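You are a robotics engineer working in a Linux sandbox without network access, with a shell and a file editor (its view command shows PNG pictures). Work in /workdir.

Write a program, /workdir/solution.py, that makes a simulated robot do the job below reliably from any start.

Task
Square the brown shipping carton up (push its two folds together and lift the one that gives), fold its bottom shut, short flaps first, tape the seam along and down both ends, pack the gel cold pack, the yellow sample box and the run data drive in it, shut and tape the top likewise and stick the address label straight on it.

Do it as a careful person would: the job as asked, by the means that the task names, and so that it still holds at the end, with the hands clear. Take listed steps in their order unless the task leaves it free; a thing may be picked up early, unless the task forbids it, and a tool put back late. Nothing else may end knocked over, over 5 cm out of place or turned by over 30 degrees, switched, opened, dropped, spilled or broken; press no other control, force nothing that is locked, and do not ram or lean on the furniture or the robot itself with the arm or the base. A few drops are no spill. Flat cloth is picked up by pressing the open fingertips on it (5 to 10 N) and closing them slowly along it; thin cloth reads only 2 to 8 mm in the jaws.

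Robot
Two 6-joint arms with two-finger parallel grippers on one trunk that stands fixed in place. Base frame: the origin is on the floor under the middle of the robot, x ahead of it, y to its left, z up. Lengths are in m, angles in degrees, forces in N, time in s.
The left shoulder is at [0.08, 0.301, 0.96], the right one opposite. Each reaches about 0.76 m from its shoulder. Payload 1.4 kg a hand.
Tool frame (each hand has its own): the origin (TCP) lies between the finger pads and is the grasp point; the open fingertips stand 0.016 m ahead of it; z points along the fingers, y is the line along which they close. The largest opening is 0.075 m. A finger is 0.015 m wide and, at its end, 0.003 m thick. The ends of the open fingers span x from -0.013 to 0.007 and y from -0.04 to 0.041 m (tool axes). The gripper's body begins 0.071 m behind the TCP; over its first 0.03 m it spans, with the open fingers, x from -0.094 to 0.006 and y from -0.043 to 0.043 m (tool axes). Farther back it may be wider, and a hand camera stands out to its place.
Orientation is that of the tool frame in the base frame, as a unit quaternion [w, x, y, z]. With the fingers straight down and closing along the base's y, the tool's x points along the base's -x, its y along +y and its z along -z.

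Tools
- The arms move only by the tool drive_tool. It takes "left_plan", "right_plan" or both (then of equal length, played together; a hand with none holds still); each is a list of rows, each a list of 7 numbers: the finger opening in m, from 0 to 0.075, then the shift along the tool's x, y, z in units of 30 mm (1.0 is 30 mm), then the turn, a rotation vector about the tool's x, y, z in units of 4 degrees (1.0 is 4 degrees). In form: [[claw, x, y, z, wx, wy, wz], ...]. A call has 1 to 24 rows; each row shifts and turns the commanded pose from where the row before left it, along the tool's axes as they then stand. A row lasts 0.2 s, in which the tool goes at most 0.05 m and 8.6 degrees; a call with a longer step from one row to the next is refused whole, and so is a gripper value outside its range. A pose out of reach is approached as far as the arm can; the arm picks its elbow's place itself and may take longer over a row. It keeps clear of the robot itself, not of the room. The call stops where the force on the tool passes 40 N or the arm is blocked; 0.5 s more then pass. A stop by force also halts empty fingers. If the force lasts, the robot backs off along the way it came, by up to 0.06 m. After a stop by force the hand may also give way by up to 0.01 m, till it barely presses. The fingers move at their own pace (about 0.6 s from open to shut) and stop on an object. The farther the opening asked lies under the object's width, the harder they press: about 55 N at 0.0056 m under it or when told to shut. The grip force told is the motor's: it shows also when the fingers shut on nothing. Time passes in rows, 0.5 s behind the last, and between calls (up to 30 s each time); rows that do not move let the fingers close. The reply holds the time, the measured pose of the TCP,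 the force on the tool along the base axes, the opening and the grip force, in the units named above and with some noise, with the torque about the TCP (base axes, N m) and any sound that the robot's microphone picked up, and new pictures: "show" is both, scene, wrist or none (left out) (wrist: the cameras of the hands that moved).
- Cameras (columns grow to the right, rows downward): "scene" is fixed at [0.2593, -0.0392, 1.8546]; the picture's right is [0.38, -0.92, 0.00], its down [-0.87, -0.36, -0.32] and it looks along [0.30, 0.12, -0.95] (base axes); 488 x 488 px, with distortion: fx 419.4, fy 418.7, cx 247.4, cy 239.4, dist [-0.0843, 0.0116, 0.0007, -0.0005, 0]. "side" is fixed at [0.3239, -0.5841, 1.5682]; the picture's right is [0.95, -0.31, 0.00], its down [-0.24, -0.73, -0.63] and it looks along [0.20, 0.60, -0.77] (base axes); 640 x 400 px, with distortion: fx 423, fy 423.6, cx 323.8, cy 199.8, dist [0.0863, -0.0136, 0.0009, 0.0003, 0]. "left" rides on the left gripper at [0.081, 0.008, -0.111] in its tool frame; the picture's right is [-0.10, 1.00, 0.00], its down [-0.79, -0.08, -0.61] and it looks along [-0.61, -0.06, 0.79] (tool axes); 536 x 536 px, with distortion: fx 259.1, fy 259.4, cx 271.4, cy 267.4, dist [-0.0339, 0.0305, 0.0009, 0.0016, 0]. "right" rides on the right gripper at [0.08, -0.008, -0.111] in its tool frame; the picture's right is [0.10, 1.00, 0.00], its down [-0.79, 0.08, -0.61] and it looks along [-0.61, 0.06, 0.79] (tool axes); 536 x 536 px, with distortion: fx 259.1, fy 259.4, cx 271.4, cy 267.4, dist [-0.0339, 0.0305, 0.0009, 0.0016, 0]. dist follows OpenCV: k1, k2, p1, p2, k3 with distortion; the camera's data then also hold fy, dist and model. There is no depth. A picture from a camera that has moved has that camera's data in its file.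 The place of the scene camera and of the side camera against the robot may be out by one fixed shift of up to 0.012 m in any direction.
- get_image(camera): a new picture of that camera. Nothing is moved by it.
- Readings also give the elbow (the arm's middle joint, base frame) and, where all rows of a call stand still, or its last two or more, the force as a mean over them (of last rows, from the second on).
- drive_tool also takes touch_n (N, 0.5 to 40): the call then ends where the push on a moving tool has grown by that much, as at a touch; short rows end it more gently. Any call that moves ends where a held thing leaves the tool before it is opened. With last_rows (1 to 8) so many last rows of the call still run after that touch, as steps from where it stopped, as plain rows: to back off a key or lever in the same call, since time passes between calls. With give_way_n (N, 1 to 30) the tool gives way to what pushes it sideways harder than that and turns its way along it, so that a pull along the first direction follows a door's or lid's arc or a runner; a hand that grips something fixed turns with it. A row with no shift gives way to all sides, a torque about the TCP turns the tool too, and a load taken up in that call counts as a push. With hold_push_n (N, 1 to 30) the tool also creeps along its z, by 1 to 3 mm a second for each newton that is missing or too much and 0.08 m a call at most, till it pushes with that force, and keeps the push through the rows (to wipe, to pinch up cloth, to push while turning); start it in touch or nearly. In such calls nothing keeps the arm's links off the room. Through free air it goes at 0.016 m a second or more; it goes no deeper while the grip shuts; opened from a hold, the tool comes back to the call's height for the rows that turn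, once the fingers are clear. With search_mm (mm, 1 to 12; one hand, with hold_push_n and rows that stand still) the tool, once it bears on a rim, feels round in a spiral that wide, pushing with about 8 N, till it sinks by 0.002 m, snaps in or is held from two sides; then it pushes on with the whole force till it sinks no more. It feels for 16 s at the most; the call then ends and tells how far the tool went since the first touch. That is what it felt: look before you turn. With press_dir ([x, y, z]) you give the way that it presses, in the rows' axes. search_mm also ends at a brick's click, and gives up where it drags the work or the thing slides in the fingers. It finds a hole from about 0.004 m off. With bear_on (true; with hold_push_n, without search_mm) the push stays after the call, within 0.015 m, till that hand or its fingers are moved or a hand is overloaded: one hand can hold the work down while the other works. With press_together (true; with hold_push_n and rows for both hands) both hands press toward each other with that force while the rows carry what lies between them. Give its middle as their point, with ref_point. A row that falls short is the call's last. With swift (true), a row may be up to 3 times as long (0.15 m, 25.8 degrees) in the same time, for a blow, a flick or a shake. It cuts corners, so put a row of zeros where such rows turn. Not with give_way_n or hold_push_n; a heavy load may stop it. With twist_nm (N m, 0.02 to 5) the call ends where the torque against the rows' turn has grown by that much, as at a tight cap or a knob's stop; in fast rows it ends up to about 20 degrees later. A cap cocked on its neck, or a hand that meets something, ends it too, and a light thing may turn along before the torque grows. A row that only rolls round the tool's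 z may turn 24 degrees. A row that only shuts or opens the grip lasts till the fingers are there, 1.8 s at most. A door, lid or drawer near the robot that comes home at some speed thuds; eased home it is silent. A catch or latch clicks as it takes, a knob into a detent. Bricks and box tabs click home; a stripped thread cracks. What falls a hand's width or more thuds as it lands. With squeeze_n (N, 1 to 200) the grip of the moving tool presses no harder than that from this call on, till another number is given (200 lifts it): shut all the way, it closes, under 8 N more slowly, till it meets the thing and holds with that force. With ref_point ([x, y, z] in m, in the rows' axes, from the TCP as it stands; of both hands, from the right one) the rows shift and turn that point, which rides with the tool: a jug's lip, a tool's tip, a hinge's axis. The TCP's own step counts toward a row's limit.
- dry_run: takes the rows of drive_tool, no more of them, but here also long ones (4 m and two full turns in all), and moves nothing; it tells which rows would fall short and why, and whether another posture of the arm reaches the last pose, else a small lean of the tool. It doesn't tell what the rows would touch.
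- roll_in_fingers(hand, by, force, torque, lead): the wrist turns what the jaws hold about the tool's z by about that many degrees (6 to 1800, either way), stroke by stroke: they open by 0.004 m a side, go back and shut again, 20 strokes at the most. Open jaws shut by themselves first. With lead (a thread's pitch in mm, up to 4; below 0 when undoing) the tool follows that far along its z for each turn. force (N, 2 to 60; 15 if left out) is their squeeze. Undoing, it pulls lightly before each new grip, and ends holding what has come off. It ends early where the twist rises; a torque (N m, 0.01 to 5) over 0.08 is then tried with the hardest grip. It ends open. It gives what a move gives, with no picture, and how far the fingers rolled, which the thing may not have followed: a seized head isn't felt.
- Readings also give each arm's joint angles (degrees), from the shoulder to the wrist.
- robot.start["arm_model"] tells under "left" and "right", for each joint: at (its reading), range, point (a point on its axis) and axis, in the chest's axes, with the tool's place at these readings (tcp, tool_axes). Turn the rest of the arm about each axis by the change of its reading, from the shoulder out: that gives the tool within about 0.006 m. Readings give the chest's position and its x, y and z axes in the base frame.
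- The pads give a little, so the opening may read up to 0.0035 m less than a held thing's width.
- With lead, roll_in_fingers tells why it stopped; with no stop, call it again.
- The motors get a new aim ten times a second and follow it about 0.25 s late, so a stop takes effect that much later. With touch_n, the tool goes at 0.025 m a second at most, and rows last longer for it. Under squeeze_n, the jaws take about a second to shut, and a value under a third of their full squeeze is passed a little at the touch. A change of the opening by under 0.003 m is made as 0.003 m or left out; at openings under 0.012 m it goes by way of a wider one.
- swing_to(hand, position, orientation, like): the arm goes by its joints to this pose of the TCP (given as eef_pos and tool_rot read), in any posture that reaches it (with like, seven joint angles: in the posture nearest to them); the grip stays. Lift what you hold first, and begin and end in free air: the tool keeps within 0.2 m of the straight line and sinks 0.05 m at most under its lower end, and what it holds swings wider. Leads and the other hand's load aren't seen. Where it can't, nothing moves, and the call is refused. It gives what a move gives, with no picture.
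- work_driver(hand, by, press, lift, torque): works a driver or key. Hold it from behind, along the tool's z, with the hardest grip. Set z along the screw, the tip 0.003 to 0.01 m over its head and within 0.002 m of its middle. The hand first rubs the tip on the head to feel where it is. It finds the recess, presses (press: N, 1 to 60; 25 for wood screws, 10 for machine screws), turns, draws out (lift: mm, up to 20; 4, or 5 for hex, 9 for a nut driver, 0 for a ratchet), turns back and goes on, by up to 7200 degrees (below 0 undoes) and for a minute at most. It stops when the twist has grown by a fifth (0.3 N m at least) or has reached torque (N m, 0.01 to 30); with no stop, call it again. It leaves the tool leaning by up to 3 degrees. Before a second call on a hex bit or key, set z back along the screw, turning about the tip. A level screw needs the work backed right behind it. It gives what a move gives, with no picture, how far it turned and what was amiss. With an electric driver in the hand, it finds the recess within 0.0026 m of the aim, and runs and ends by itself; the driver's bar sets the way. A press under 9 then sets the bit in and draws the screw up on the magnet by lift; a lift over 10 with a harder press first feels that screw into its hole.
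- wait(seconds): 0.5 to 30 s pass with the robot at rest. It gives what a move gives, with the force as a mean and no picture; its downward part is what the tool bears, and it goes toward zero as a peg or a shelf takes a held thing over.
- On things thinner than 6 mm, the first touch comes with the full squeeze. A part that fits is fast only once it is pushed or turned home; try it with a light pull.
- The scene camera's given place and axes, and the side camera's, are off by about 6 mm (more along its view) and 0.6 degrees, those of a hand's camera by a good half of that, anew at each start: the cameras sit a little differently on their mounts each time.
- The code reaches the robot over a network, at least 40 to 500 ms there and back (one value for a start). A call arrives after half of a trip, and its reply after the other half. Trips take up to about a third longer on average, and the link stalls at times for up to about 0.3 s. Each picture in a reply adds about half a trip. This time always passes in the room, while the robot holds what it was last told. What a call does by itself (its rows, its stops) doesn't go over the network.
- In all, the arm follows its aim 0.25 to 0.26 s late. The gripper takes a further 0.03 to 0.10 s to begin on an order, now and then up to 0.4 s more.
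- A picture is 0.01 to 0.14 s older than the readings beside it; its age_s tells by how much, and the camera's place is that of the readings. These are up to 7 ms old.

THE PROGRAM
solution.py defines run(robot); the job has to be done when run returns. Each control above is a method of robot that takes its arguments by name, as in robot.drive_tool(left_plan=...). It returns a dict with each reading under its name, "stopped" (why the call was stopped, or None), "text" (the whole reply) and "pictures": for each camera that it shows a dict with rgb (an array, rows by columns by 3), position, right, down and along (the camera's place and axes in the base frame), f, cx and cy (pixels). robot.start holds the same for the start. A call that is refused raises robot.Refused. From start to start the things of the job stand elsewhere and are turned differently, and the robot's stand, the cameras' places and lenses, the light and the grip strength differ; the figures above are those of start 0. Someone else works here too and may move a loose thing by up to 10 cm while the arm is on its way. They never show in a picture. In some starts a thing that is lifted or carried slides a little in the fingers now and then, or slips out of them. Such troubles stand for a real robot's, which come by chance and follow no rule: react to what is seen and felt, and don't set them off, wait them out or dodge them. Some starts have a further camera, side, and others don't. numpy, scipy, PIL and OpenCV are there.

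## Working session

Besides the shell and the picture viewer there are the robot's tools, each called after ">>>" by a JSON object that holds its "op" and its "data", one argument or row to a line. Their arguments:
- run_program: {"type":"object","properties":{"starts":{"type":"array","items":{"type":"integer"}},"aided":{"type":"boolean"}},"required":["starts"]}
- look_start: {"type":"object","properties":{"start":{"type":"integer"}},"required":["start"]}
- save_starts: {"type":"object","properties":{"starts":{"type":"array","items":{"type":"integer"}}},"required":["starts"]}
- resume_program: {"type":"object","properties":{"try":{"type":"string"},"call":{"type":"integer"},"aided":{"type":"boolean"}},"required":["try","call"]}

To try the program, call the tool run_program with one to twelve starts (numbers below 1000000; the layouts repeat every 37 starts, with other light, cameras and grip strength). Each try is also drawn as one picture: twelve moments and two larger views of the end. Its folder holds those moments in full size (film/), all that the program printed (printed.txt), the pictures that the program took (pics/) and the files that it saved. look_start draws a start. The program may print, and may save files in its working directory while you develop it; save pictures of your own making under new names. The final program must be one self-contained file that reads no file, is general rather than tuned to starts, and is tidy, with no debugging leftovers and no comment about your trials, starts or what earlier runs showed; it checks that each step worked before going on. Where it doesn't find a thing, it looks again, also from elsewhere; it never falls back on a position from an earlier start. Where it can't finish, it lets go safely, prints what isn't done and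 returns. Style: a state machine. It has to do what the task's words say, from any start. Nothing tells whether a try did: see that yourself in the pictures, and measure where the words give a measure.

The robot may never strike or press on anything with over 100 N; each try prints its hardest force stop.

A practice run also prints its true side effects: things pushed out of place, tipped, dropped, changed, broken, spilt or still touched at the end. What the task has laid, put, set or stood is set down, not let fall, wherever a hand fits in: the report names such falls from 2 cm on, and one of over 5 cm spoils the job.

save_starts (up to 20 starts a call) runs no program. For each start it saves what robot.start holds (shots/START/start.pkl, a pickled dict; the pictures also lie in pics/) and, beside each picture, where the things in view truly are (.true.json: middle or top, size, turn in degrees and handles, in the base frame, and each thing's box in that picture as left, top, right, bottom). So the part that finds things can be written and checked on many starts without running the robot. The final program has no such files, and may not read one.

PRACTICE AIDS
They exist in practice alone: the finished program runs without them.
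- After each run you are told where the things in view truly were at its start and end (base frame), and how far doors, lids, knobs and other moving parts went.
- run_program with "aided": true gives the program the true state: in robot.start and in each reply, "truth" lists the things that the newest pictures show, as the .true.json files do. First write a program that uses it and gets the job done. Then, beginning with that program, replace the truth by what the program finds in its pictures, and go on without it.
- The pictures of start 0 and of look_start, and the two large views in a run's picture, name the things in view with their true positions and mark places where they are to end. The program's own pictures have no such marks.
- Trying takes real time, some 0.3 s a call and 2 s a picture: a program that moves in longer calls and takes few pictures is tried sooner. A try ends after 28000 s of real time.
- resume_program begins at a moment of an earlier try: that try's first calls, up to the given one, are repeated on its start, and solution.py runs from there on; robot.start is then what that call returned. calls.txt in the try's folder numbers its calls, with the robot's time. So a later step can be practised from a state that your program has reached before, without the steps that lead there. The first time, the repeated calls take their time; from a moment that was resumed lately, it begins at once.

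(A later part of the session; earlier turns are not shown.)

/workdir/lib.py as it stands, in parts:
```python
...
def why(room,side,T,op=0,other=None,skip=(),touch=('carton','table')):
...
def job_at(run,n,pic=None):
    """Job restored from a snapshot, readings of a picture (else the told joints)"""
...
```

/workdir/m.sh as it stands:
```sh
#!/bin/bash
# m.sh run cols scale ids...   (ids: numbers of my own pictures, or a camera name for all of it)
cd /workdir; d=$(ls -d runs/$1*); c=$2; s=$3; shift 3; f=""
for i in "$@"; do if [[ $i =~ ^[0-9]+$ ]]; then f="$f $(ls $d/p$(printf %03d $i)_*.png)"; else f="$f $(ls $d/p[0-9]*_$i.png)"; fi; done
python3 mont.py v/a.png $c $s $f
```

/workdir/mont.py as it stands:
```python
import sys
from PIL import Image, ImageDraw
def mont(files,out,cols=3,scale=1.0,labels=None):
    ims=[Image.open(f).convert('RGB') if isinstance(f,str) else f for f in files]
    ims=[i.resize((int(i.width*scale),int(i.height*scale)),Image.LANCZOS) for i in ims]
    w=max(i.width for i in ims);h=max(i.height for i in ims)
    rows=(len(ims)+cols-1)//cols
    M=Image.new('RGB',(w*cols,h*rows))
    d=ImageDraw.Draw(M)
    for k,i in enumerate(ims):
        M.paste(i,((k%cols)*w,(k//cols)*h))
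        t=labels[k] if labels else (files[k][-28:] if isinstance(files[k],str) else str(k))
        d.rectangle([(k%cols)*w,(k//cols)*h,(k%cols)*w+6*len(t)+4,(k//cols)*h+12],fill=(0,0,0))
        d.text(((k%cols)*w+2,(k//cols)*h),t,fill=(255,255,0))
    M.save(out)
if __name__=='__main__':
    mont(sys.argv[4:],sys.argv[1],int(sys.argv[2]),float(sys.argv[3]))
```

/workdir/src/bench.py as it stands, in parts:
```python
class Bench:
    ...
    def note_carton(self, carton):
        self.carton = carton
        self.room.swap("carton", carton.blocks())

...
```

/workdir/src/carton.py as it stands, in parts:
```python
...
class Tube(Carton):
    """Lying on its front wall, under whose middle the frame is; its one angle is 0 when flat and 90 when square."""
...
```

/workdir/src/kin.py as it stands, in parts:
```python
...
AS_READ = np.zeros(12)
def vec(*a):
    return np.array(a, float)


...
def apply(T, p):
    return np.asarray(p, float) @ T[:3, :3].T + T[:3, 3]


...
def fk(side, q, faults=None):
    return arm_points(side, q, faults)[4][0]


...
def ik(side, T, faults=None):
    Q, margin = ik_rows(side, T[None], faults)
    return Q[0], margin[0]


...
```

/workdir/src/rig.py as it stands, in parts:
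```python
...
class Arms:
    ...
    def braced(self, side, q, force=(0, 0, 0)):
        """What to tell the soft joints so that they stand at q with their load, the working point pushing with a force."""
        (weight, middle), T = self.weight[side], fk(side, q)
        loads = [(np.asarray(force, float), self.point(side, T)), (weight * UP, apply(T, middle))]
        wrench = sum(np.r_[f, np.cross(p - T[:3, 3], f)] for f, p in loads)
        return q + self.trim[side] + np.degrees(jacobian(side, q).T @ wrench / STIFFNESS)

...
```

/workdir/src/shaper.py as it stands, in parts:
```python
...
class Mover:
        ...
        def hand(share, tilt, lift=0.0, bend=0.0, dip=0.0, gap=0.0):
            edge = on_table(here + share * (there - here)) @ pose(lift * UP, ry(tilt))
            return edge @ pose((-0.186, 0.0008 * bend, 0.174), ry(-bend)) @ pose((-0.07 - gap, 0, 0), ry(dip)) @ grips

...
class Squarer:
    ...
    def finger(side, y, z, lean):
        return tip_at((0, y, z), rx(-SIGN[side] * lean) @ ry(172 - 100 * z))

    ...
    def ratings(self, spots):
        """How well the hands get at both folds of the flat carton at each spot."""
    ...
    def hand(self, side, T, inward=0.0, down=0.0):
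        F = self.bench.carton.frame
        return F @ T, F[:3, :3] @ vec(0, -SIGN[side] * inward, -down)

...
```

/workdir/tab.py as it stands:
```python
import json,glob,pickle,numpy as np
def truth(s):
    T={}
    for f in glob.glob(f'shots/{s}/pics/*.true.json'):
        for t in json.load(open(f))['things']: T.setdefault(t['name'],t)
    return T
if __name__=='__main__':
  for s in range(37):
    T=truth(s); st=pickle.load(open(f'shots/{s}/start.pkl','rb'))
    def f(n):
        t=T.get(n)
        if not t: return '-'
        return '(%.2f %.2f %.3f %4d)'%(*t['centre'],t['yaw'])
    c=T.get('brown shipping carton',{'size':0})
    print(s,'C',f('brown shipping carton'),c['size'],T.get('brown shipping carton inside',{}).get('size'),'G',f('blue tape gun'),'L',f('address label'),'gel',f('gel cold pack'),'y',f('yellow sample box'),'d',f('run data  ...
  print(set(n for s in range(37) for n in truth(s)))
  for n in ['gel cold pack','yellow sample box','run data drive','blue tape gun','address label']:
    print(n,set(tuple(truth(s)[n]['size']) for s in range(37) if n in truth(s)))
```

>>> {"op": "run_program", "data": {
  "starts": [281,287,291],
  "aided": true
}}

```text
start 281: the program ran to its end; ended at 1812 s after 1008 calls; force stops 4, the hardest at 92 N; side effects: none; picture: runs/118_start281/film.png
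truly, at the start (base frame, m): brown shipping carton middle [0.367, 0.218, 0.742], turned -91.0 degrees; gel cold pack middle [0.412, 0.656, 0.757], turned 142.0 degrees; brown shipping carton inside top [0.323, 0.219, 0.828], turned -91.0 degrees; yellow sample box middle [0.348, 0.59, 0.765], turned 139.0 degrees; run data drive middle [0.284, 0.524, 0.754], turned 135.0 degrees; address label middle [0.4, -0.3, 0.821], turned -85.0 degrees; brown shipping carton back bottom flap middle [0.272, 0.049, 0.752], turned to 0.0 degrees (shut 90.0, open 0.0); brown shipping carton back wall middle [0.366, 0.048, 0.752], turned to 178.0 degrees (shut 90.0, open 0.0); brown shipping carton left bottom flap middle [0.278, 0.254, 0.749], turned to 0.0 degrees (shut 90.0, open 0.0); brown shipping carton left wall middle [0.368, 0.253, 0.749], turned to 2.0 degrees (shut 90.0, open 0.0); brown shipping carton back top flap middle [0.459, 0.047, 0.752], turned to 0.0 degrees (shut 90.0, open 0.0); outgoing goods board middle [0.348, 0.59, 0.742], turned 136.0 degrees; brown shipping carton front bottom flap middle [0.273, 0.219, 0.742], turned to 0.0 degrees (shut 90.0, open 0.0); brown shipping carton left top flap middle [0.458, 0.253, 0.749], turned to 0.0 degrees (shut 90.0, open 0.0); blue tape gun middle [0.43, -0.142, 0.774], turned 15.0 degrees; brown shipping carton front top flap middle [0.461, 0.217, 0.742], turned to 0.0 degrees (shut 90.0, open 0.0)
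truly, at the end (base frame, m): brown shipping carton middle [0.435, 0.138, 0.792], turned -50.0 degrees; address label middle [0.339, 0.051, 0.845], turned 43.0 degrees; outgoing goods board middle [0.348, 0.59, 0.742], turned 136.0 degrees; label feeder middle [0.427, -0.299, 0.782], turned -85.0 degrees; brown shipping carton left wall middle [0.291, 0.173, 0.792], turned to 88.6 degrees (shut 90.0, open 0.0); brown shipping carton left top flap middle [0.32, 0.141, 0.839], turned to 89.9 degrees (shut 90.0, open 0.0)
truly, parts that move: brown shipping carton back bottom flap turns from 90 (shut) to 0 (open) degrees: 0 at the start, -8.3 to 90.3 on the way, 90 at the end; brown shipping carton back wall turns from 90 (shut) to 0 (open) degrees: 178 at the start, 45 to 178 on the way, 91.4 at the end; brown shipping carton left bottom flap turns from 90 (shut) to 0 (open) degrees: 0 at the start, -0.5 to 155.7 on the way, 89.7 at the end; brown shipping carton left wall turns from 90 (shut) to 0 (open) degrees: 2 at the start, 2 to 135 on the way, 88.6 at the end; brown shipping carton back top flap turns from 90 (shut) to 0 (open) degrees: 0 at the start, -0.5 to 90.2 on the way, 90 at the end; brown shipping carton front bottom flap turns from 90 (shut) to 0 (open) degrees: 0 at the start, 0 to 90.3 on the way, 90 at the end; brown shipping carton left top flap turns from 90 (shut) to 0 (open) degrees: 0 at the start, -0.9 to 151.5 on the way, 89.9 at the end; brown shipping carton front top flap turns from 90 (shut) to 0 (open) degrees: 0 at the start, -1.6 to 90.3 on the way, 90.2 at the end

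start 287: the program ran to its end; ended at 1231 s after 775 calls; force stops 0; side effects: none; picture: runs/118_start287/film.png
truly, at the start (base frame, m): brown shipping carton middle [0.4, 0.091, 0.742], turned -69.0 degrees; gel cold pack middle [0.369, 0.46, 0.757], turned -107.0 degrees; brown shipping carton inside top [0.359, 0.075, 0.828], turned -69.0 degrees; yellow sample box middle [0.453, 0.422, 0.765], turned -111.0 degrees; run data drive middle [0.537, 0.385, 0.754], turned -115.0 degrees; address label middle [0.386, -0.455, 0.821], turned -80.0 degrees; brown shipping carton front bottom flap middle [0.313, 0.057, 0.742], turned to 0.0 degrees (shut 90.0, open 0.0); brown shipping carton left bottom flap middle [0.304, 0.092, 0.749], turned to 0.0 degrees (shut 90.0, open 0.0); brown shipping carton back bottom flap middle [0.374, -0.101, 0.752], turned to 0.0 degrees (shut 90.0, open 0.0); brown shipping carton right bottom flap middle [0.391, -0.132, 0.745], turned to -0.0 degrees (shut 90.0, open 0.0); brown shipping carton left wall middle [0.388, 0.124, 0.749], turned to 2.0 degrees (shut 90.0, open 0.0); brown shipping carton back wall middle [0.462, -0.067, 0.752], turned to 178.0 degrees (shut 90.0, open 0.0); brown shipping carton front top flap middle [0.488, 0.125, 0.742], turned to 0.0 degrees (shut 90.0, open 0.0); brown shipping carton left top flap middle [0.472, 0.157, 0.749], turned to 0.0 degrees (shut 90.0, open 0.0); outgoing goods board middle [0.453, 0.422, 0.742], turned -114.0 degrees; brown shipping carton back top flap middle [0.549, -0.033, 0.752], turned to 0.0 degrees (shut 90.0, open 0.0)
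truly, at the end (base frame, m): brown shipping carton middle [0.502, 0.049, 0.792], turned -50.0 degrees; address label middle [0.407, -0.038, 0.845], turned 39.0 degrees; label feeder middle [0.413, -0.451, 0.782], turned -81.0 degrees; packing tool board middle [0.429, -0.373, 0.742], turned -80.0 degrees; outgoing goods board middle [0.453, 0.422, 0.742], turned -114.0 degrees; blue tape gun middle [0.407, -0.296, 0.774], turned 19.0 degrees
truly, parts that move: brown shipping carton front bottom flap turns from 90 (shut) to 0 (open) degrees: 0 at the start, 0 to 90.3 on the way, 90 at the end; brown shipping carton left bottom flap turns from 90 (shut) to 0 (open) degrees: 0 at the start, 0 to 154.4 on the way, 89.7 at the end; brown shipping carton back bottom flap turns from 90 (shut) to 0 (open) degrees: 0 at the start, -8.3 to 90.3 on the way, 90 at the end; brown shipping carton right bottom flap turns from 90 (shut) to 0 (open) degrees: -0 at the start, -0 to 155.4 on the way, 89.7 at the end; brown shipping carton left wall turns from 90 (shut) to 0 (open) degrees: 2 at the start, 2 to 135 on the way, 87.7 at the end; brown shipping carton back wall turns from 90 (shut) to 0 (open) degrees: 178 at the start, 45 to 178 on the way, 92.3 at the end; brown shipping carton front top flap turns from 90 (shut) to 0 (open) degrees: 0 at the start, -0.2 to 90.3 on the way, 90.2 at the end; brown shipping carton left top flap turns from 90 (shut) to 0 (open) degrees: 0 at the start, 0 to 155.1 on the way, 89.9 at the end

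start 291: the program ran to its end; ended at 1425 s after 856 calls; force stops 0; side effects: none; picture: runs/118_start291/film.png
truly, at the start (base frame, m): brown shipping carton middle [0.423, 0.151, 0.742], turned -87.0 degrees; gel cold pack middle [0.347, 0.422, 0.757], turned -63.0 degrees; brown shipping carton inside top [0.379, 0.148, 0.828], turned -87.0 degrees; yellow sample box middle [0.433, 0.454, 0.765], turned -67.0 degrees; run data drive middle [0.519, 0.486, 0.754], turned -70.0 degrees; address label middle [0.284, -0.37, 0.821], turned -97.0 degrees; brown shipping carton back bottom flap middle [0.339, -0.024, 0.752], turned to 0.0 degrees (shut 90.0, open 0.0); brown shipping carton right bottom flap middle [0.345, -0.059, 0.745], turned to -0.0 degrees (shut 90.0, open 0.0); outgoing goods board middle [0.433, 0.454, 0.742], turned -70.0 degrees; brown shipping carton front bottom flap middle [0.329, 0.146, 0.742], turned to 0.0 degrees (shut 90.0, open 0.0); brown shipping carton back wall middle [0.433, -0.019, 0.752], turned to 178.0 degrees (shut 90.0, open 0.0); brown shipping carton left bottom flap middle [0.331, 0.181, 0.749], turned to 0.0 degrees (shut 90.0, open 0.0); brown shipping carton left wall middle [0.421, 0.186, 0.749], turned to 2.0 degrees (shut 90.0, open 0.0); blue tape gun middle [0.346, -0.223, 0.774], turned 3.0 degrees; brown shipping carton back top flap middle [0.526, -0.013, 0.752], turned to 0.0 degrees (shut 90.0, open 0.0); brown shipping carton right top flap middle [0.525, -0.049, 0.745], turned to -0.0 degrees (shut 90.0, open 0.0)
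truly, at the end (base frame, m): brown shipping carton middle [0.475, 0.051, 0.792], turned -35.0 degrees; address label middle [0.402, -0.059, 0.845], turned -128.0 degrees; label feeder middle [0.31, -0.373, 0.782], turned -97.0 degrees; outgoing goods board middle [0.433, 0.454, 0.742], turned -70.0 degrees; packing tool board middle [0.348, -0.303, 0.742], turned -97.0 degrees; blue tape gun middle [0.343, -0.232, 0.774], turned -1.0 degrees
truly, parts that move: brown shipping carton back bottom flap turns from 90 (shut) to 0 (open) degrees: 0 at the start, -8.8 to 90.3 on the way, 90 at the end; brown shipping carton right bottom flap turns from 90 (shut) to 0 (open) degrees: -0 at the start, -0 to 156.9 on the way, 89.7 at the end; brown shipping carton front bottom flap turns from 90 (shut) to 0 (open) degrees: 0 at the start, -0.3 to 90.3 on the way, 90 at the end; brown shipping carton back wall turns from 90 (shut) to 0 (open) degrees: 178 at the start, 45 to 178 on the way, 92.2 at the end; brown shipping carton left bottom flap turns from 90 (shut) to 0 (open) degrees: 0 at the start, 0 to 159.1 on the way, 89.7 at the end; brown shipping carton left wall turns from 90 (shut) to 0 (open) degrees: 2 at the start, 2 to 126.9 on the way, 87.8 at the end; brown shipping carton back top flap turns from 90 (shut) to 0 (open) degrees: 0 at the start, 0 to 90.3 on the way, 90.2 at the end; brown shipping carton right top flap turns from 90 (shut) to 0 (open) degrees: -0 at the start, -0 to 151 on the way, 90.6 at the end
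```

```bash
cd /workdir && grep -n "STATE\|>>\|!!\|rating\|station" runs/118_start281/log.txt | cut -c1-260 | head -150
```

```text
1:STATE survey #0 sim 0 real 0 cpu 1
11:STATE square #44 sim 102 real 185 cpu 5
13:rating move the flat carton 1.0
17:  >>#68 ["left hand out of reach, approached as far as the arm can: row 3 (row 3: the arm would meet the robot's body; short by 0.004 m and 1.0 degrees)"]
18:  >>#69 ["left hand out of reach, approached as far as the arm can: row 1 (row 1: the arm would meet the robot's body; short by 0.005 m and 1.0 degrees)"]
19:  >>#70 ["left hand out of reach, approached as far as the arm can: row 1 (row 1: the arm would meet the robot's body; short by 0.004 m and 1.0 degrees)"]
20:  >>#71 ["left hand out of reach, approached as far as the arm can: row 2 (row 2: the arm would meet the robot's body; short by 0.003 m and 1.0 degrees)"]
21:  >>#81 ['stopped in row 3 (left hand): the force on the tool passed its limit at 40 N (the readings are from after the stop); the commanded pose is now the measured one']
22:!! again a hand met something hard
23:STATE recover #81 sim 173 real 347 cpu 9
25:STATE square #89 sim 180 real 370 cpu 10
27:rating move the flat carton 1.0
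31:  >>#111 ["left hand out of reach, approached as far as the arm can: row 1 (row 1: the arm would meet the robot's body; short by 0.006 m and 1.0 degrees)"]
32:  >>#112 ["left hand out of reach, approached as far as the arm can: row 1 (row 1: the arm would meet the robot's body; short by 0.011 m and 2.0 degrees)"]
33:  >>#113 ["left hand out of reach, approached as far as the arm can: row 5 (row 5: the arm would meet the robot's body; short by 0.006 m and 1.0 degrees)"]
34:  >>#114 ["left hand out of reach, approached as far as the arm can: row 1 (row 1: the arm would meet the robot's body; short by 0.005 m and 1.0 degrees)"]
35:  >>#115 ["left hand out of reach, approached as far as the arm can: row 1 (row 1: the arm would meet the robot's body; short by 0.005 m and 1.0 degrees)"]
37:STATE square #133 sim 267 real 581 cpu 13
39:rating move the flat carton 1.0
41:  >>#140 ['stopped in row 5 (right hand): the force on the tool passed its limit at 92 N (the readings are from after the stop); the commanded pose is now the measured one']
42:!! again a hand met something hard
43:STATE recover #140 sim 285 real 624 cpu 16
45:STATE square #148 sim 293 real 645 cpu 17
47:rating move the flat carton 1.0
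51:  >>#171 ["left hand out of reach, approached as far as the arm can: row 4 (row 4: the arm would meet the robot's body; short by 0.003 m and 1.0 degrees)"]
52:  >>#172 ["left hand out of reach, approached as far as the arm can: row 1 (row 1: the arm would meet the robot's body; short by 0.005 m and 1.0 degrees)"]
53:  >>#173 ["left hand out of reach, approached as far as the arm can: row 1 (row 1: the arm would meet the robot's body; short by 0.005 m and 1.0 degrees)"]
54:  >>#174 ["left hand out of reach, approached as far as the arm can: row 2 (row 2: the arm would meet the robot's body; short by 0.003 m and 1.0 degrees)"]
55:  >>#183 ['stopped in row 4 (left hand): the force on the tool passed its limit at 40 N (the readings are from after the stop); the commanded pose is now the measured one']
56:!! again a hand met something hard
57:STATE recover #183 sim 359 real 805 cpu 21
59:STATE square #191 sim 368 real 832 cpu 21
61:rating move the flat carton 1.0
65:  >>#211 ["left hand out of reach, approached as far as the arm can: row 2 (row 2: the arm would meet the robot's body; short by 0.007 m and 1.0 degrees)"]
66:  >>#212 ["left hand out of reach, approached as far as the arm can: row 1 (row 1: the arm would meet the robot's body; short by 0.005 m and 1.0 degrees)"]
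67:  >>#213 ["left hand out of reach, approached as far as the arm can: row 1 (row 1: the arm would meet the robot's body; short by 0.005 m and 1.0 degrees)"]
68:  >>#214 ["left hand out of reach, approached as far as the arm can: row 1 (row 1: the arm would meet the robot's body; short by 0.006 m and 1.0 degrees)"]
69:  >>#215 ["left hand out of reach, approached as far as the arm can: row 1 (row 1: the arm would meet the robot's body; short by 0.006 m and 1.0 degrees)"]
70:  >>#216 ["left hand out of reach, approached as far as the arm can: row 1 (row 1: the arm would meet the robot's body; short by 0.005 m and 1.0 degrees)"]
71:  >>#217 ["left hand out of reach, approached as far as the arm can: row 2 (row 2: the arm would meet the robot's body; short by 0.004 m and 1.0 degrees)"]
72:  >>#224 ['stopped in row 4 (left hand): the force on the tool passed its limit at 42 N (the readings are from after the stop); the commanded pose is now the measured one']
73:!! again a hand met something hard
74:STATE recover #224 sim 429 real 980 cpu 25
76:STATE square #232 sim 437 real 1005 cpu 25
78:rating move the flat carton 1.0
83:STATE square #277 sim 526 real 1225 cpu 28
84:rating square the carton 0.306
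86:  >>#286 ["left hand out of reach, approached as far as the arm can: row 9 (row 9: the arm would meet the robot's body; short by 0.009 m and 2.0 degrees)"]
89:STATE square #299 sim 580 real 1350 cpu 31
90:STATE stand_up #299 sim 580 real 1350 cpu 31
91:station [0.4, 0.09, 15.0] 1.0
92:rating stand the carton up 1.0
95:STATE lock_walls #316 sim 618 real 1441 cpu 31
96:station [0.38, 0.09, 15.0] 1.956
97:rating fold the flaps 2.932
101:STATE short_flaps #332 sim 643 real 1499 cpu 32
102:station [0.38, 0.09, 15.0] 1.956
103:rating fold the flaps 2.119
107:STATE long_flaps #356 sim 676 real 1584 cpu 34
108:station [0.38, 0.06, 75.0] 0.67
109:rating move the carton 0.57
112:rating fold the flaps 1.0
116:STATE long_flaps #398 sim 745 real 1756 cpu 38
117:station [0.38, 0.06, 72.0] 0.796
118:STATE take_gun #398 sim 745 real 1757 cpu 39
121:rating take the tape gun 0.971
124:STATE take_gun #418 sim 784 real 1854 cpu 41
126:rating take the tape gun 0.966
130:STATE tape #431 sim 804 real 1904 cpu 42
131:rating tape the carton 0.595
134:STATE park_gun #493 sim 900 real 2258 cpu 43
135:  >>#494 ['heard: snap']
138:STATE turn_over #509 sim 935 real 2358 cpu 44
139:station [0.38, 0.08, 45.0] 0.95
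140:rating move the carton 0.592
143:station [0.38, 0.08, 35.0] 0.787
144:rating move the carton 1.0
148:STATE pack #550 sim 1026 real 2587 cpu 54
149:station [0.41, 0.1, 35.0] 0.95
153:STATE pack #565 sim 1055 real 2645 cpu 55
154:rating pack the carton 0.189
158:STATE pack #578 sim 1077 real 2714 cpu 55
159:station [0.41, 0.1, 35.0] 0.95
163:STATE pack #593 sim 1103 real 2771 cpu 56
164:rating pack the carton 0.303
168:STATE pack #606 sim 1124 real 2837 cpu 57
169:station [0.41, 0.1, 35.0] 0.95
173:STATE pack #620 sim 1148 real 2891 cpu 58
174:rating pack the carton 0.294
178:STATE pack #634 sim 1174 real 2974 cpu 58
181:STATE short_flaps #636 sim 1176 real 2978 cpu 58
182:station [0.4, 0.09, 35.0] 1.221
183:rating fold the flaps 1.358
187:STATE short_flaps #667 sim 1219 real 3112 cpu 59
188:STATE shift_goods #667 sim 1219 real 3112 cpu 59
189:station [0.4, 0.09, 35.0] 1.31
190:rating make room for a flap 1.0
194:STATE short_flaps #678 sim 1242 real 3160 cpu 60
195:station [0.4, 0.09, 35.0] 1.31
196:rating fold the flaps 1.344
200:STATE long_flaps #700 sim 1272 real 3252 cpu 61
201:station [0.38, 0.05, 69.0] 0.052
202:rating move the carton 0.763
205:rating move the carton 0.628
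208:rating fold the flaps 1.0
212:STATE long_flaps #760 sim 1374 real 3549 cpu 67
213:station [0.38, 0.05, 69.0] 0.052
214:STATE take_gun #760 sim 1374 real 3551 cpu 69
216:rating take the tape gun 0.821
220:STATE tape #774 sim 1399 real 3605 cpu 69
221:STATE long_flaps #782 sim 1411 real 3645 cpu 69
222:station [0.38, 0.05, 69.0] 0.052
223:STATE take_gun #782 sim 1411 real 3647 cpu 71
225:rating take the tape gun 0.848
229:STATE tape #796 sim 1435 real 3703 cpu 71
231:STATE long_flaps #804 sim 1446 real 3737 cpu 72
232:station [0.38, 0.05, 69.0] 0.052
233:STATE take_gun #804 sim 1446 real 3739 cpu 73
235:rating take the tape gun 0.79
239:STATE tape #818 sim 1470 real 3791 cpu 74
240:STATE long_flaps #826 sim 1482 real 3828 cpu 74
241:station [0.38, 0.05, 69.0] 0.052
242:STATE take_gun #826 sim 1482 real 3830 cpu 76
244:rating take the tape gun 0.811
248:STATE tape #840 sim 1505 real 3886 cpu 76
249:rating tape the carton -0.162
251:  >>#862 ['heard: snap, rip']
252:  >>#897 ['heard: rip, snap, rip']
254:STATE park_gun #901 sim 1603 real 4291 cpu 77
255:  >>#902 ['heard: snap']
258:STATE take_label #918 sim 1641 real 4403 cpu 78
259:station [0.36, 0.08, 40.0] 0.826
260:rating move the carton 0.664
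264:rating take the label 1.0
267:  >>#950 ['stopped in row 3 (right hand): the held thing left the tool; the commanded pose is now the measured one']
269:STATE lay_label #953 sim 1704 real 4580 cpu 80
270:rating stick the label on 0.794
274:STATE stick_label #968 sim 1727 real 4680 cpu 81
277:STATE tidy #981 sim 1760 real 4782 cpu 81
279:rating take the tape gun 0.923
```

View /workdir/runs/118_start281/film.png

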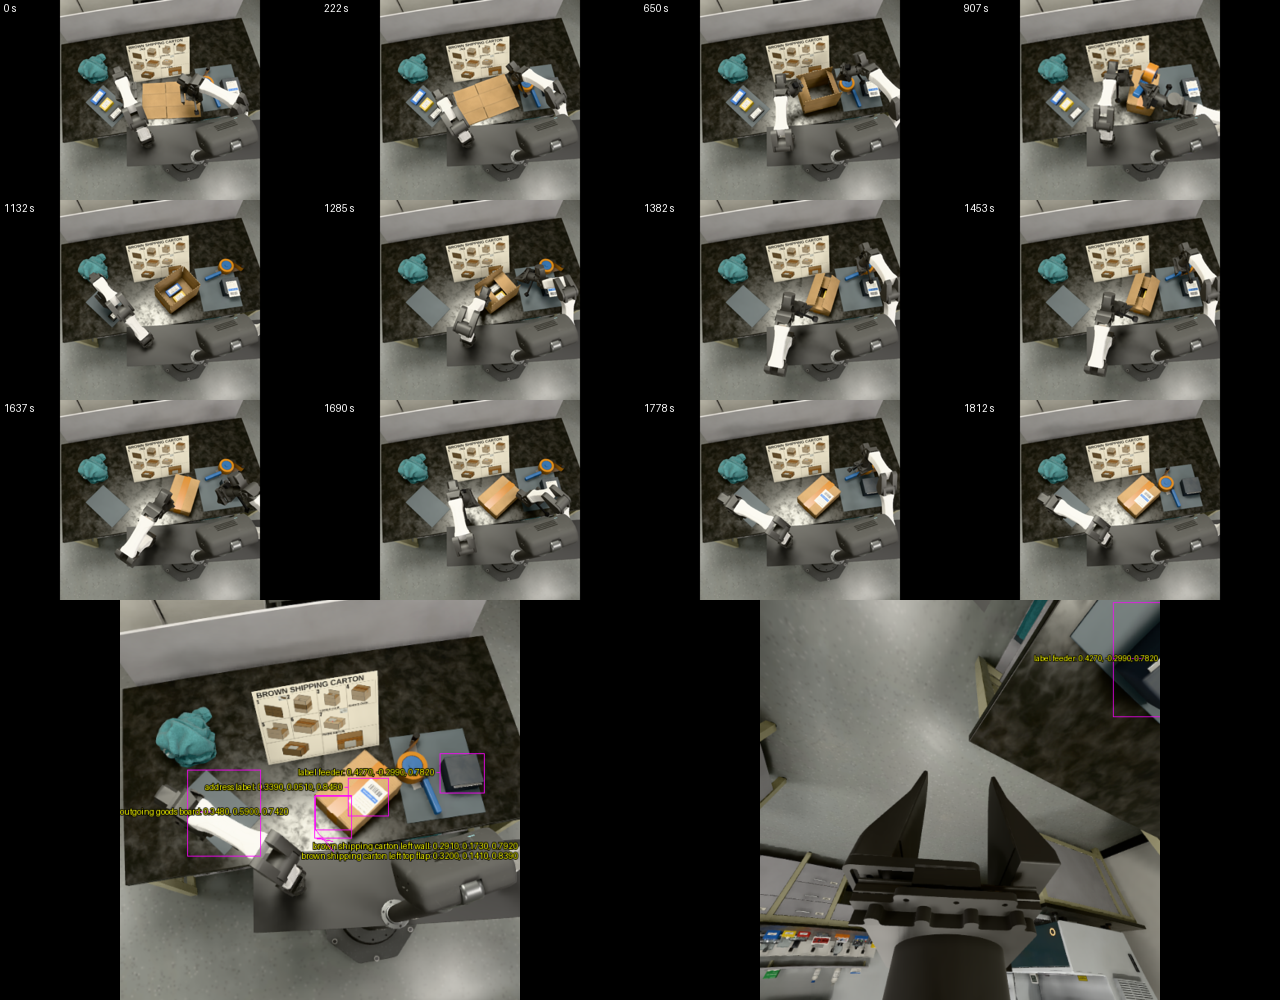

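```bash
cd /workdir; sed -n 1,90p runs/118_start281/log.txt | grep -v "out of reach" | cut -c1-250; ls runs/118_start281 | grep png | sed -n 35,110p | tr '\n' ' '
```

```text
STATE survey #0 sim 0 real 0 cpu 1
carton [0.367, 0.208, 0.742] False
calibration 0.957 [0.366, 0.218, -0.281] [0.01, 0.0, -0.004, 0.256, -0.658, 0.203, 0.002, 0.488, -0.302, 2.968, 0.318, 2.265] [-0.008, -0.0, 0.002, -0.191, -0.384, 0.304, 0.002, 0.308, 0.202, -2.172, 0.733, -0.333]
brink [0.208, 0.0, 6.75] 0.235 0.071
find leaflet p20 [0.541, 0.188, 6.94] err [-4.0, 0.0, -0.0] 0.85 0.91 True
find gel cold pack p21 [0.408, 0.656, -36.324] err [-4.0, 0.0, 2.0] 0.82 0.97 True
find yellow sample box p21 [0.345, 0.59, -42.377] err [-3.0, -0.0, -1.0] 0.81 0.9 True
find run data drive p21 [0.281, 0.523, -45.797] err [-3.0, -1.0, -1.0] 0.85 0.49 True
find tape gun p22 [0.347, -0.185, 15.595] err [3.0, -1.0, 0.0] 0.86 0.96 True
find address label p22 [0.403, -0.301, 5.365] err [3.0, -1.0, 0.0] 0.8 0.93 True
STATE square #44 sim 102 real 185 cpu 5
flat to [0.365, 0.221, -0.423] [0.35, 0.25, 16.0] 0.313
rating move the flat carton 1.0
glance carton p26 0.881 0.875
SEE p30 Tube [0.343, 0.246, 15.158] [4.0] 0.87 sk 0 | front [0.346, 0.243, 15.0] wall 2
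glance carton p34 0.865 0.862
  >>#81 ['stopped in row 3 (left hand): the force on the tool passed its limit at 40 N (the readings are from after the stop); the commanded pose is now the measured one']
!! again a hand met something hard
STATE recover #81 sim 173 real 347 cpu 9
SEE p38 Tube [0.365, 0.221, 4.022] [16.0] 0.8 sk 0 | front [0.367, 0.221, 4.0] wall 14
STATE square #89 sim 180 real 370 cpu 10
flat to [0.365, 0.221, 4.022] [0.35, 0.25, 16.0] 0.313
rating move the flat carton 1.0
glance carton p42 0.908 0.906
SEE p46 Tube [0.343, 0.253, 18.416] [4.0] 0.88 sk 0 | front [0.345, 0.251, 18.0] wall 2
glance carton p50 0.865 0.864
SEE p54 Tube [0.392, 0.154, 14.276] [29.0] 0.78 sk 0 | front [0.393, 0.156, 14.0] wall 26 b [0, 0, 1, 0]
STATE square #133 sim 267 real 581 cpu 13
flat to [0.392, 0.154, 14.276] [0.35, 0.24, 16.0] 0.313
rating move the flat carton 1.0
glance carton p58 0.924 0.922
  >>#140 ['stopped in row 5 (right hand): the force on the tool passed its limit at 92 N (the readings are from after the stop); the commanded pose is now the measured one']
!! again a hand met something hard
STATE recover #140 sim 285 real 624 cpu 16
SEE p62 Tube [0.376, 0.229, 11.888] [4.0] 0.91 sk 0 | front [0.377, 0.228, 12.0] wall 2
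STATE square #148 sim 293 real 645 cpu 17
flat to [0.376, 0.229, 11.888] [0.35, 0.24, 16.0] 0.313
rating move the flat carton 1.0
glance carton p66 0.89 0.887
SEE p70 Tube [0.346, 0.242, 17.504] [4.0] 0.88 sk 0 | front [0.348, 0.24, 17.0] wall 2
glance carton p74 0.867 0.865
  >>#183 ['stopped in row 4 (left hand): the force on the tool passed its limit at 40 N (the readings are from after the stop); the commanded pose is now the measured one']
!! again a hand met something hard
STATE recover #183 sim 359 real 805 cpu 21
SEE p78 Tube [0.349, 0.177, 7.129] [28.0] 0.82 sk 0 | front [0.35, 0.177, 7.0] wall 26
STATE square #191 sim 368 real 832 cpu 21
flat to [0.349, 0.177, 7.129] [0.35, 0.24, 16.0] 0.313
rating move the flat carton 1.0
glance carton p82 0.896 0.895
SEE p86 Tube [0.341, 0.266, 16.643] [4.0] 0.9 sk 0 | front [0.344, 0.263, 16.0] wall 2 b [0, 0, 1, 0]
glance carton p90 0.856 0.854
  >>#224 ['stopped in row 4 (left hand): the force on the tool passed its limit at 42 N (the readings are from after the stop); the commanded pose is now the measured one']
!! again a hand met something hard
STATE recover #224 sim 429 real 980 cpu 25
SEE p94 Tube [0.325, 0.212, 12.425] [11.0] 0.8 sk 0 | front [0.326, 0.212, 12.0] wall 10 b [0, 1, 1, 0] t [0, None, 1, 0]
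STATE square #232 sim 437 real 1005 cpu 25
flat to [0.325, 0.212, 12.425] [0.35, 0.24, 16.0] 0.313
rating move the flat carton 1.0
glance carton p98 0.887 0.885
SEE p102 Tube [0.358, 0.248, 14.147] [4.0] 0.9 sk 0 | front [0.36, 0.245, 14.0] wall 2 b [0, 1, 1, 0]
glance carton p106 0.891 0.887
SEE p110 Tube [0.403, 0.079, 14.461] [63.0] 0.89 sk 0 | front [0.403, 0.081, 14.0] wall 62 b [0, 0, 1, 0]
STATE square #277 sim 526 real 1225 cpu 28
rating square the carton 0.306
glance carton p114 0.818 0.826
[0.8, -1.8, 11.4]
SEE p118 Tube [0.402, 0.085, 15.167] [90.0] 0.9 sk 0 | front [0.403, 0.085, 15.0] wall 90 b [0, 1, 0, 0]
STATE square #299 sim 580 real 1350 cpu 31
STATE stand_up #299 sim 580 real 1350 cpu 31
p034_right.png p035_left.png p036_right.png p037_scene.png p038_side.png p039_scene.png p040_side.png p041_left.png p042_right.png p043_left.png p044_right.png p045_scene.png p046_side.png p047_scene.png p048_side.png p049_left.png p050_right.png p051_left.png p052_right.png p053_scene.png p054_side.png p055_scene.png p056_side.png p057_left.png p058_right.png p059_left.png p060_right.png p061_scene.png p062_side.png p063_scene.png p064_side.png p065_left.png p066_right.png p067_left.png p068_right.png p069_scene.png p070_side.png p071_scene.png p072_side.png p073_left.png p074_right.png p075_left.png p076_right.png p077_scene.png p078_side.png p079_scene.png p080_side.png p081_left.png p082_right.png p083_left.png p084_right.png p085_scene.png p086_side.png p087_scene.png p088_side.png p089_left.png p090_right.png p091_left.png p092_right.png p093_scene.png p094_side.png p095_scene.png p096_side.png p097_left.png p098_right.png p099_left.png p100_right.png p101_scene.png p102_side.png p103_scene.png p104_side.png p105_left.png p106_right.png p107_left.png p108_right.png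 p109_scene.png 
```

```bash
cd /workdir && ./m.sh 118_start281 4 0.75 31 32 33 34 37 38 53 54 55 56 57 58; sed -n 60,82p runs/118_start281/calls.txt | tr '\n' ';'; sed -n 133,142p runs/118_start281/calls.txt | tr '\n' ';'; grep -c "meet the robot's body" runs/*/log.txt | grep -v ":0" | tail -30 | tr '\n' ' '
```

```text
60 141.1 s get_image;61 141.7 s get_image;62 142.4 s get_image;63 144.4 s drive_tool;64 145.5 s drive_tool;65 146.6 s drive_tool;66 149.0 s drive_tool;67 151.3 s drive_tool;68 152.8 s drive_tool;69 154.1 s drive_tool;70 155.4 s drive_tool;71 156.7 s drive_tool;72 158.4 s drive_tool;73 159.9 s drive_tool;74 161.5 s drive_tool;75 163.0 s drive_tool;76 164.9 s drive_tool;77 166.4 s drive_tool;78 168.3 s drive_tool;79 170.0 s drive_tool;80 171.7 s drive_tool;81 173.2 s drive_tool;82 175.3 s drive_tool;133 269.1 s get_image;134 275.1 s drive_tool;135 275.5 s get_image;136 276.2 s get_image;137 276.9 s get_image;138 277.5 s get_image;139 283.6 s drive_tool;140 285.4 s drive_tool;141 288.2 s drive_tool;142 290.8 s drive_tool;runs/068_start4/log.txt:1 runs/070_start4/log.txt:3 runs/077_start39/log.txt:1 runs/080_start40/log.txt:1 runs/080_start83/log.txt:2 runs/080_start96/log.txt:2 runs/084_start96/log.txt:4 runs/087_start155/log.txt:2 runs/087_start161/log.txt:1 runs/087_start165/log.txt:1 runs/087_start170/log.txt:2 runs/091_start155/log.txt:1 runs/091_start172/log.txt:1 runs/091_start175/log.txt:21 runs/091_start177/log.txt:1 runs/091_start178/log.txt:1 runs/091_start179/log.txt:1 runs/091_start182/log.txt:3 runs/091_start183/log.txt:2 runs/094_start177/log.txt:11 runs/095_start212/log.txt:1 runs/095_start214/log.txt:1 runs/095_start218/log.txt:1 runs/101_start245/log.txt:1 runs/101_start254/log.txt:1 runs/103_start266/log.txt:1 runs/104_start266/log.txt:1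 runs/113_start266/log.txt:1 runs/113_start276/log.txt:1 runs/118_start281/log.txt:21 
```

View /workdir/v/a.png

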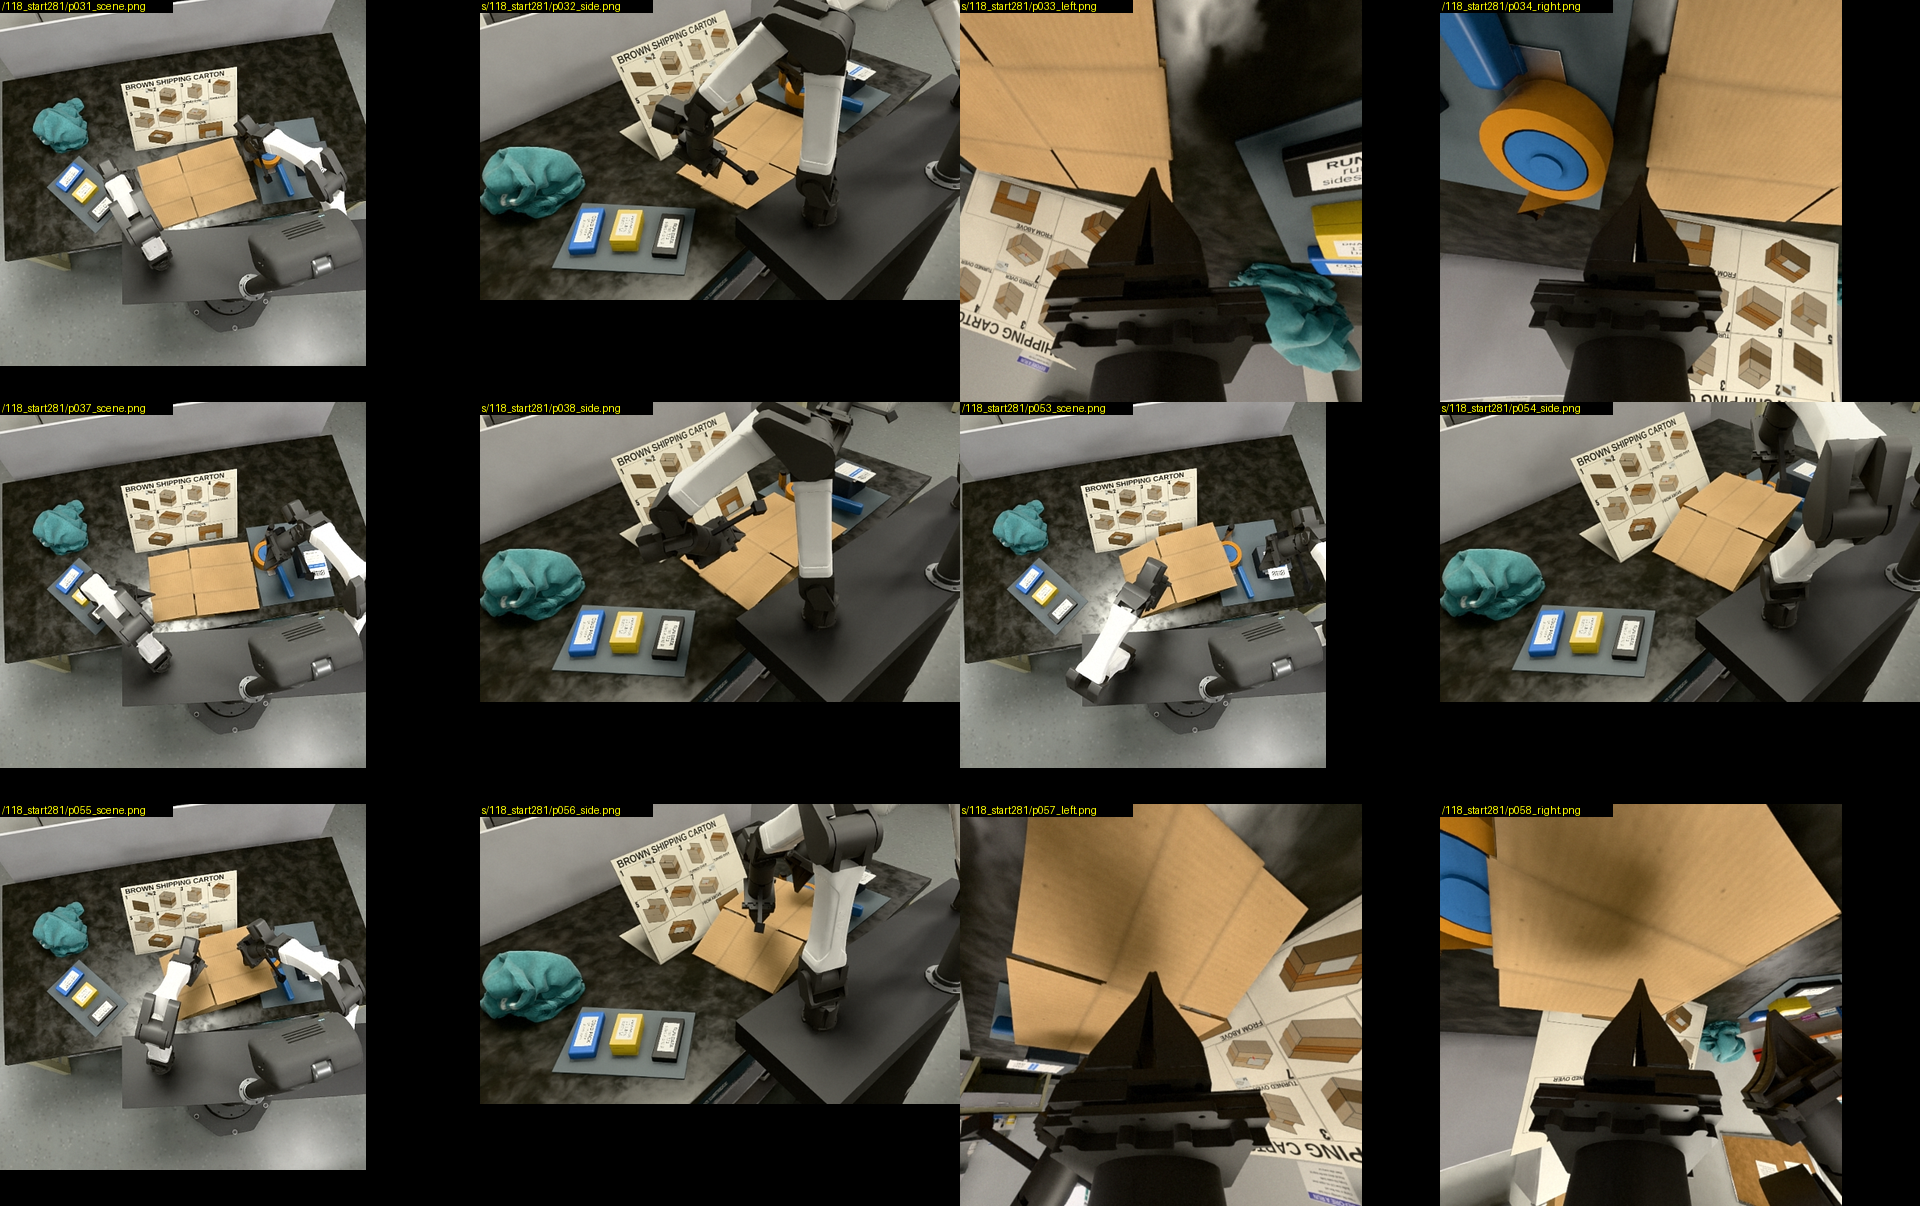

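```bash
cd /workdir && grep -n "STATE\|robot's body" runs/091_start175/log.txt runs/094_start177/log.txt | grep -B1 "body" | grep STATE | cut -c1-100; cat > /tmp/t.py <<'EOF'
from lib import *
job=job_at('118_start281',44); s=job.squarer; a=job.arms; b=job.bench; room=b.room
N=['tip']*2+['fin']*2+['fb']*4+['body']*4+['motor','cam','brk','m5','wrist','pitch','elbow','fore','fore','fore','up','up','up','sh']
for x,vig in (([0.343,0.246,15.2],1.0),([0.343,0.253,18.4],1.1),([0.341,0.266,16.6],1.3),([0.358,0.248,14.1],1.3)):
    b.note_carton(Tube(vec(*x),(4,))); print(x, s.ratings(vec(*x)[None]))
    for force,z in s.SQUEEZE[:7]:
        f=vig*min(force,1/(z+0.015)); T,F=s.hand('left',s.finger('left',0.123,0,18),0.9*f,6)
        q0=ik('left',T)[0]; q=a.braced('left',q0,F); Tc=fk('left',q,AS_READ); cam=apply(Tc,(0.081,0,-0.111))
        print('  ',round(f),q0.round(),q.round(),Tc[:3,3],'cam',cam,why(room,'left',fk('left',q),skip=('table','carton'))[2])
EOF
./p /tmp/t.py
```

```text
runs/091_start175/log.txt:75:STATE tape #288 sim 420 real 646 cpu 23
runs/091_start175/log.txt:85:STATE recover #344 sim 487 real 789 cpu 24
runs/091_start175/log.txt:88:STATE tape #350 sim 493 real 802 cpu 24
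runs/091_start175/log.txt:94:STATE recover #355 sim 501 real 820 cpu 26
runs/091_start175/log.txt:97:STATE tape #363 sim 514 real 848 cpu 27
runs/091_start175/log.txt:105:STATE recover #368 sim 521 real 862 cpu 28
runs/091_start175/log.txt:108:STATE tape #374 sim 525 real 872 cpu 28
runs/091_start175/log.txt:115:STATE recover #379 sim 531 real 884 cpu 29
runs/091_start175/log.txt:118:STATE tape #385 sim 535 real 893 cpu 29
runs/091_start175/log.txt:124:STATE recover #390 sim 541 real 906 cpu 30
runs/094_start177/log.txt:20:STATE tape #339 sim 494 real 92 cpu 3
[0.343, 0.246, 15.2] [0.375]
   9 [-27.  23. 136.  14.  71. -12.] [-26.  25. 137.  15.  64. -11.] [0.297 0.342 0.756] cam [0.195 0.361 0.846] [(0.01, 'stand', 'cam'), (0.063, 'goods board 0', 'fb')]
   15 [-27.  23. 136.  14.  71. -12.] [-25.  25. 138.  17.  59.  -9.] [0.295 0.32  0.763] cam [0.193 0.349 0.851] [(0.008, 'stand', 'cam'), (0.061, 'own')]
   21 [-27.  23. 136.  14.  71. -12.] [-24.  25. 138.  18.  54.  -8.] [0.292 0.3   0.772] cam [0.19  0.337 0.857] [(0.006, 'stand', 'cam'), (0.053, 'own')]
   22 [-27.  23. 136.  14.  71. -12.] [-23.  25. 138.  19.  53.  -8.] [0.292 0.296 0.774] cam [0.19  0.335 0.858] [(0.006, 'stand', 'cam'), (0.051, 'own')]
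   20 [-27.  23. 136.  14.  71. -12.] [-24.  25. 138.  18.  55.  -8.] [0.293 0.303 0.77 ] cam [0.191 0.339 0.856] [(0.007, 'stand', 'cam'), (0.054, 'own')]
   17 [-27.  23. 136.  14.  71. -12.] [-24.  25. 138.  17.  57.  -9.] [0.294 0.313 0.766] cam [0.192 0.345 0.852] [(0.008, 'stand', 'cam'), (0.058, 'own')]
   13 [-27.  23. 136.  14.  71. -12.] [-25.  25. 137.  16.  61. -10.] [0.296 0.327 0.761] cam [0.193 0.353 0.849] [(0.009, 'stand', 'cam'), (0.063, 'own')]
[0.343, 0.253, 18.4] [0.235]
   10 [-29.  22. 138.  12.  71. -11.] [-27.  24. 139.  14.  64.  -9.] [0.292 0.344 0.758] cam [0.188 0.359 0.847] [(0.004, 'stand', 'cam'), (0.059, 'goods board 0', 'fb')]
   16 [-29.  22. 138.  12.  71. -11.] [-26.  24. 139.  16.  58.  -8.] [0.291 0.321 0.766] cam [0.187 0.346 0.852] [(0.003, 'stand', 'cam'), (0.055, 'own')]
   23 [-29.  22. 138.  12.  71. -11.] [-25.  24. 140.  17.  52.  -6.] [0.289 0.299 0.776] cam [0.186 0.334 0.859] [(0.002, 'stand', 'cam'), (0.047, 'own')]
   24 [-29.  22. 138.  12.  71. -11.] [-25.  24. 140.  17.  51.  -6.] [0.289 0.296 0.778] cam [0.185 0.332 0.86 ] [(0.002, 'stand', 'cam'), (0.046, 'own')]
   22 [-29.  22. 138.  12.  71. -11.] [-25.  24. 140.  17.  53.  -7.] [0.29  0.303 0.774] cam [0.186 0.336 0.858] [(0.002, 'stand', 'cam'), (0.049, 'own')]
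   19 [-29.  22. 138.  12.  71. -11.] [-26.  24. 139.  16.  56.  -7.] [0.291 0.314 0.769] cam [0.187 0.342 0.854] [(0.003, 'stand', 'cam'), (0.053, 'own')]
   14 [-29.  22. 138.  12.  71. -11.] [-27.  24. 139.  15.  60.  -8.] [0.292 0.329 0.763] cam [0.188 0.35  0.85 ] [(0.003, 'stand', 'cam'), (0.058, 'own')]
[0.341, 0.266, 16.6] [0.347]
   12 [-31.  24. 135.  15.  70. -15.] [-29.  25. 136.  18.  62. -13.] [0.291 0.35  0.759] cam [0.188 0.37  0.848] [(0.004, 'stand', 'cam'), (0.056, 'goods board 0', 'fb')]
   20 [-31.  24. 135.  15.  70. -15.] [-28.  26. 137.  21.  55. -11.] [0.287 0.321 0.769] cam [0.185 0.354 0.855] [(0.001, 'stand', 'cam'), (0.053, 'own')]
   27 [-31.  24. 135.  15.  70. -15.] [-27.  26. 137.  23.  48. -10.] [0.283 0.295 0.783] cam [0.182 0.338 0.865] [(0.001, 'stand', 'cam'), (0.041, 'own')]
   29 [-31.  24. 135.  15.  70. -15.] [-27.  26. 137.  24.  47.  -9.] [0.283 0.29  0.785] cam [0.182 0.335 0.867] [(0.001, 'stand', 'cam'), (0.04, 'own')]
   26 [-31.  24. 135.  15.  70. -15.] [-27.  26. 137.  23.  49. -10.] [0.284 0.299 0.78 ] cam [0.183 0.34  0.863] [(0.001, 'stand', 'cam'), (0.043, 'own')]
   22 [-31.  24. 135.  15.  70. -15.] [-28.  26. 137.  21.  53. -11.] [0.286 0.312 0.773] cam [0.184 0.348 0.858] [(0.001, 'stand', 'cam'), (0.049, 'own')]
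   17 [-31.  24. 135.  15.  70. -15.] [-28.  26. 137.  20.  57. -12.] [0.288 0.33  0.765] cam [0.186 0.359 0.853] [(0.002, 'stand', 'cam'), (0.057, 'own')]
[0.358, 0.248, 14.1] [0.375]
   12 [-26.  26. 132.  15.  71. -12.] [-24.  27. 133.  18.  62. -10.] [0.313 0.333 0.758] cam [0.211 0.359 0.847] [(0.026, 'stand', 'cam'), (0.065, 'goods board 0', 'body')]
   20 [-26.  26. 132.  15.  71. -12.] [-22.  28. 133.  20.  55.  -8.] [0.309 0.306 0.769] cam [0.208 0.343 0.854] [(0.024, 'stand', 'cam'), (0.069, 'own')]
   27 [-26.  26. 132.  15.  71. -12.] [-21.  28. 134.  22.  48.  -7.] [0.305 0.28  0.782] cam [0.205 0.328 0.863] [(0.022, 'stand', 'cam'), (0.059, 'own')]
   29 [-26.  26. 132.  15.  71. -12.] [-21.  28. 134.  22.  47.  -6.] [0.304 0.276 0.784] cam [0.205 0.326 0.865] [(0.022, 'stand', 'cam'), (0.058, 'own')]
   26 [-26.  26. 132.  15.  71. -12.] [-21.  28. 134.  22.  49.  -7.] [0.306 0.284 0.779] cam [0.206 0.33  0.861] [(0.022, 'stand', 'cam'), (0.061, 'own')]
   22 [-26.  26. 132.  15.  71. -12.] [-22.  28. 134.  21.  53.  -8.] [0.308 0.297 0.773] cam [0.207 0.338 0.857] [(0.023, 'stand', 'cam'), (0.066, 'own')]
   17 [-26.  26. 132.  15.  71. -12.] [-23.  27. 133.  19.  57.  -9.] [0.311 0.315 0.765] cam [0.209 0.348 0.851] [(0.025, 'stand', 'cam'), (0.072, 'goods board 0', 'body')]
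```

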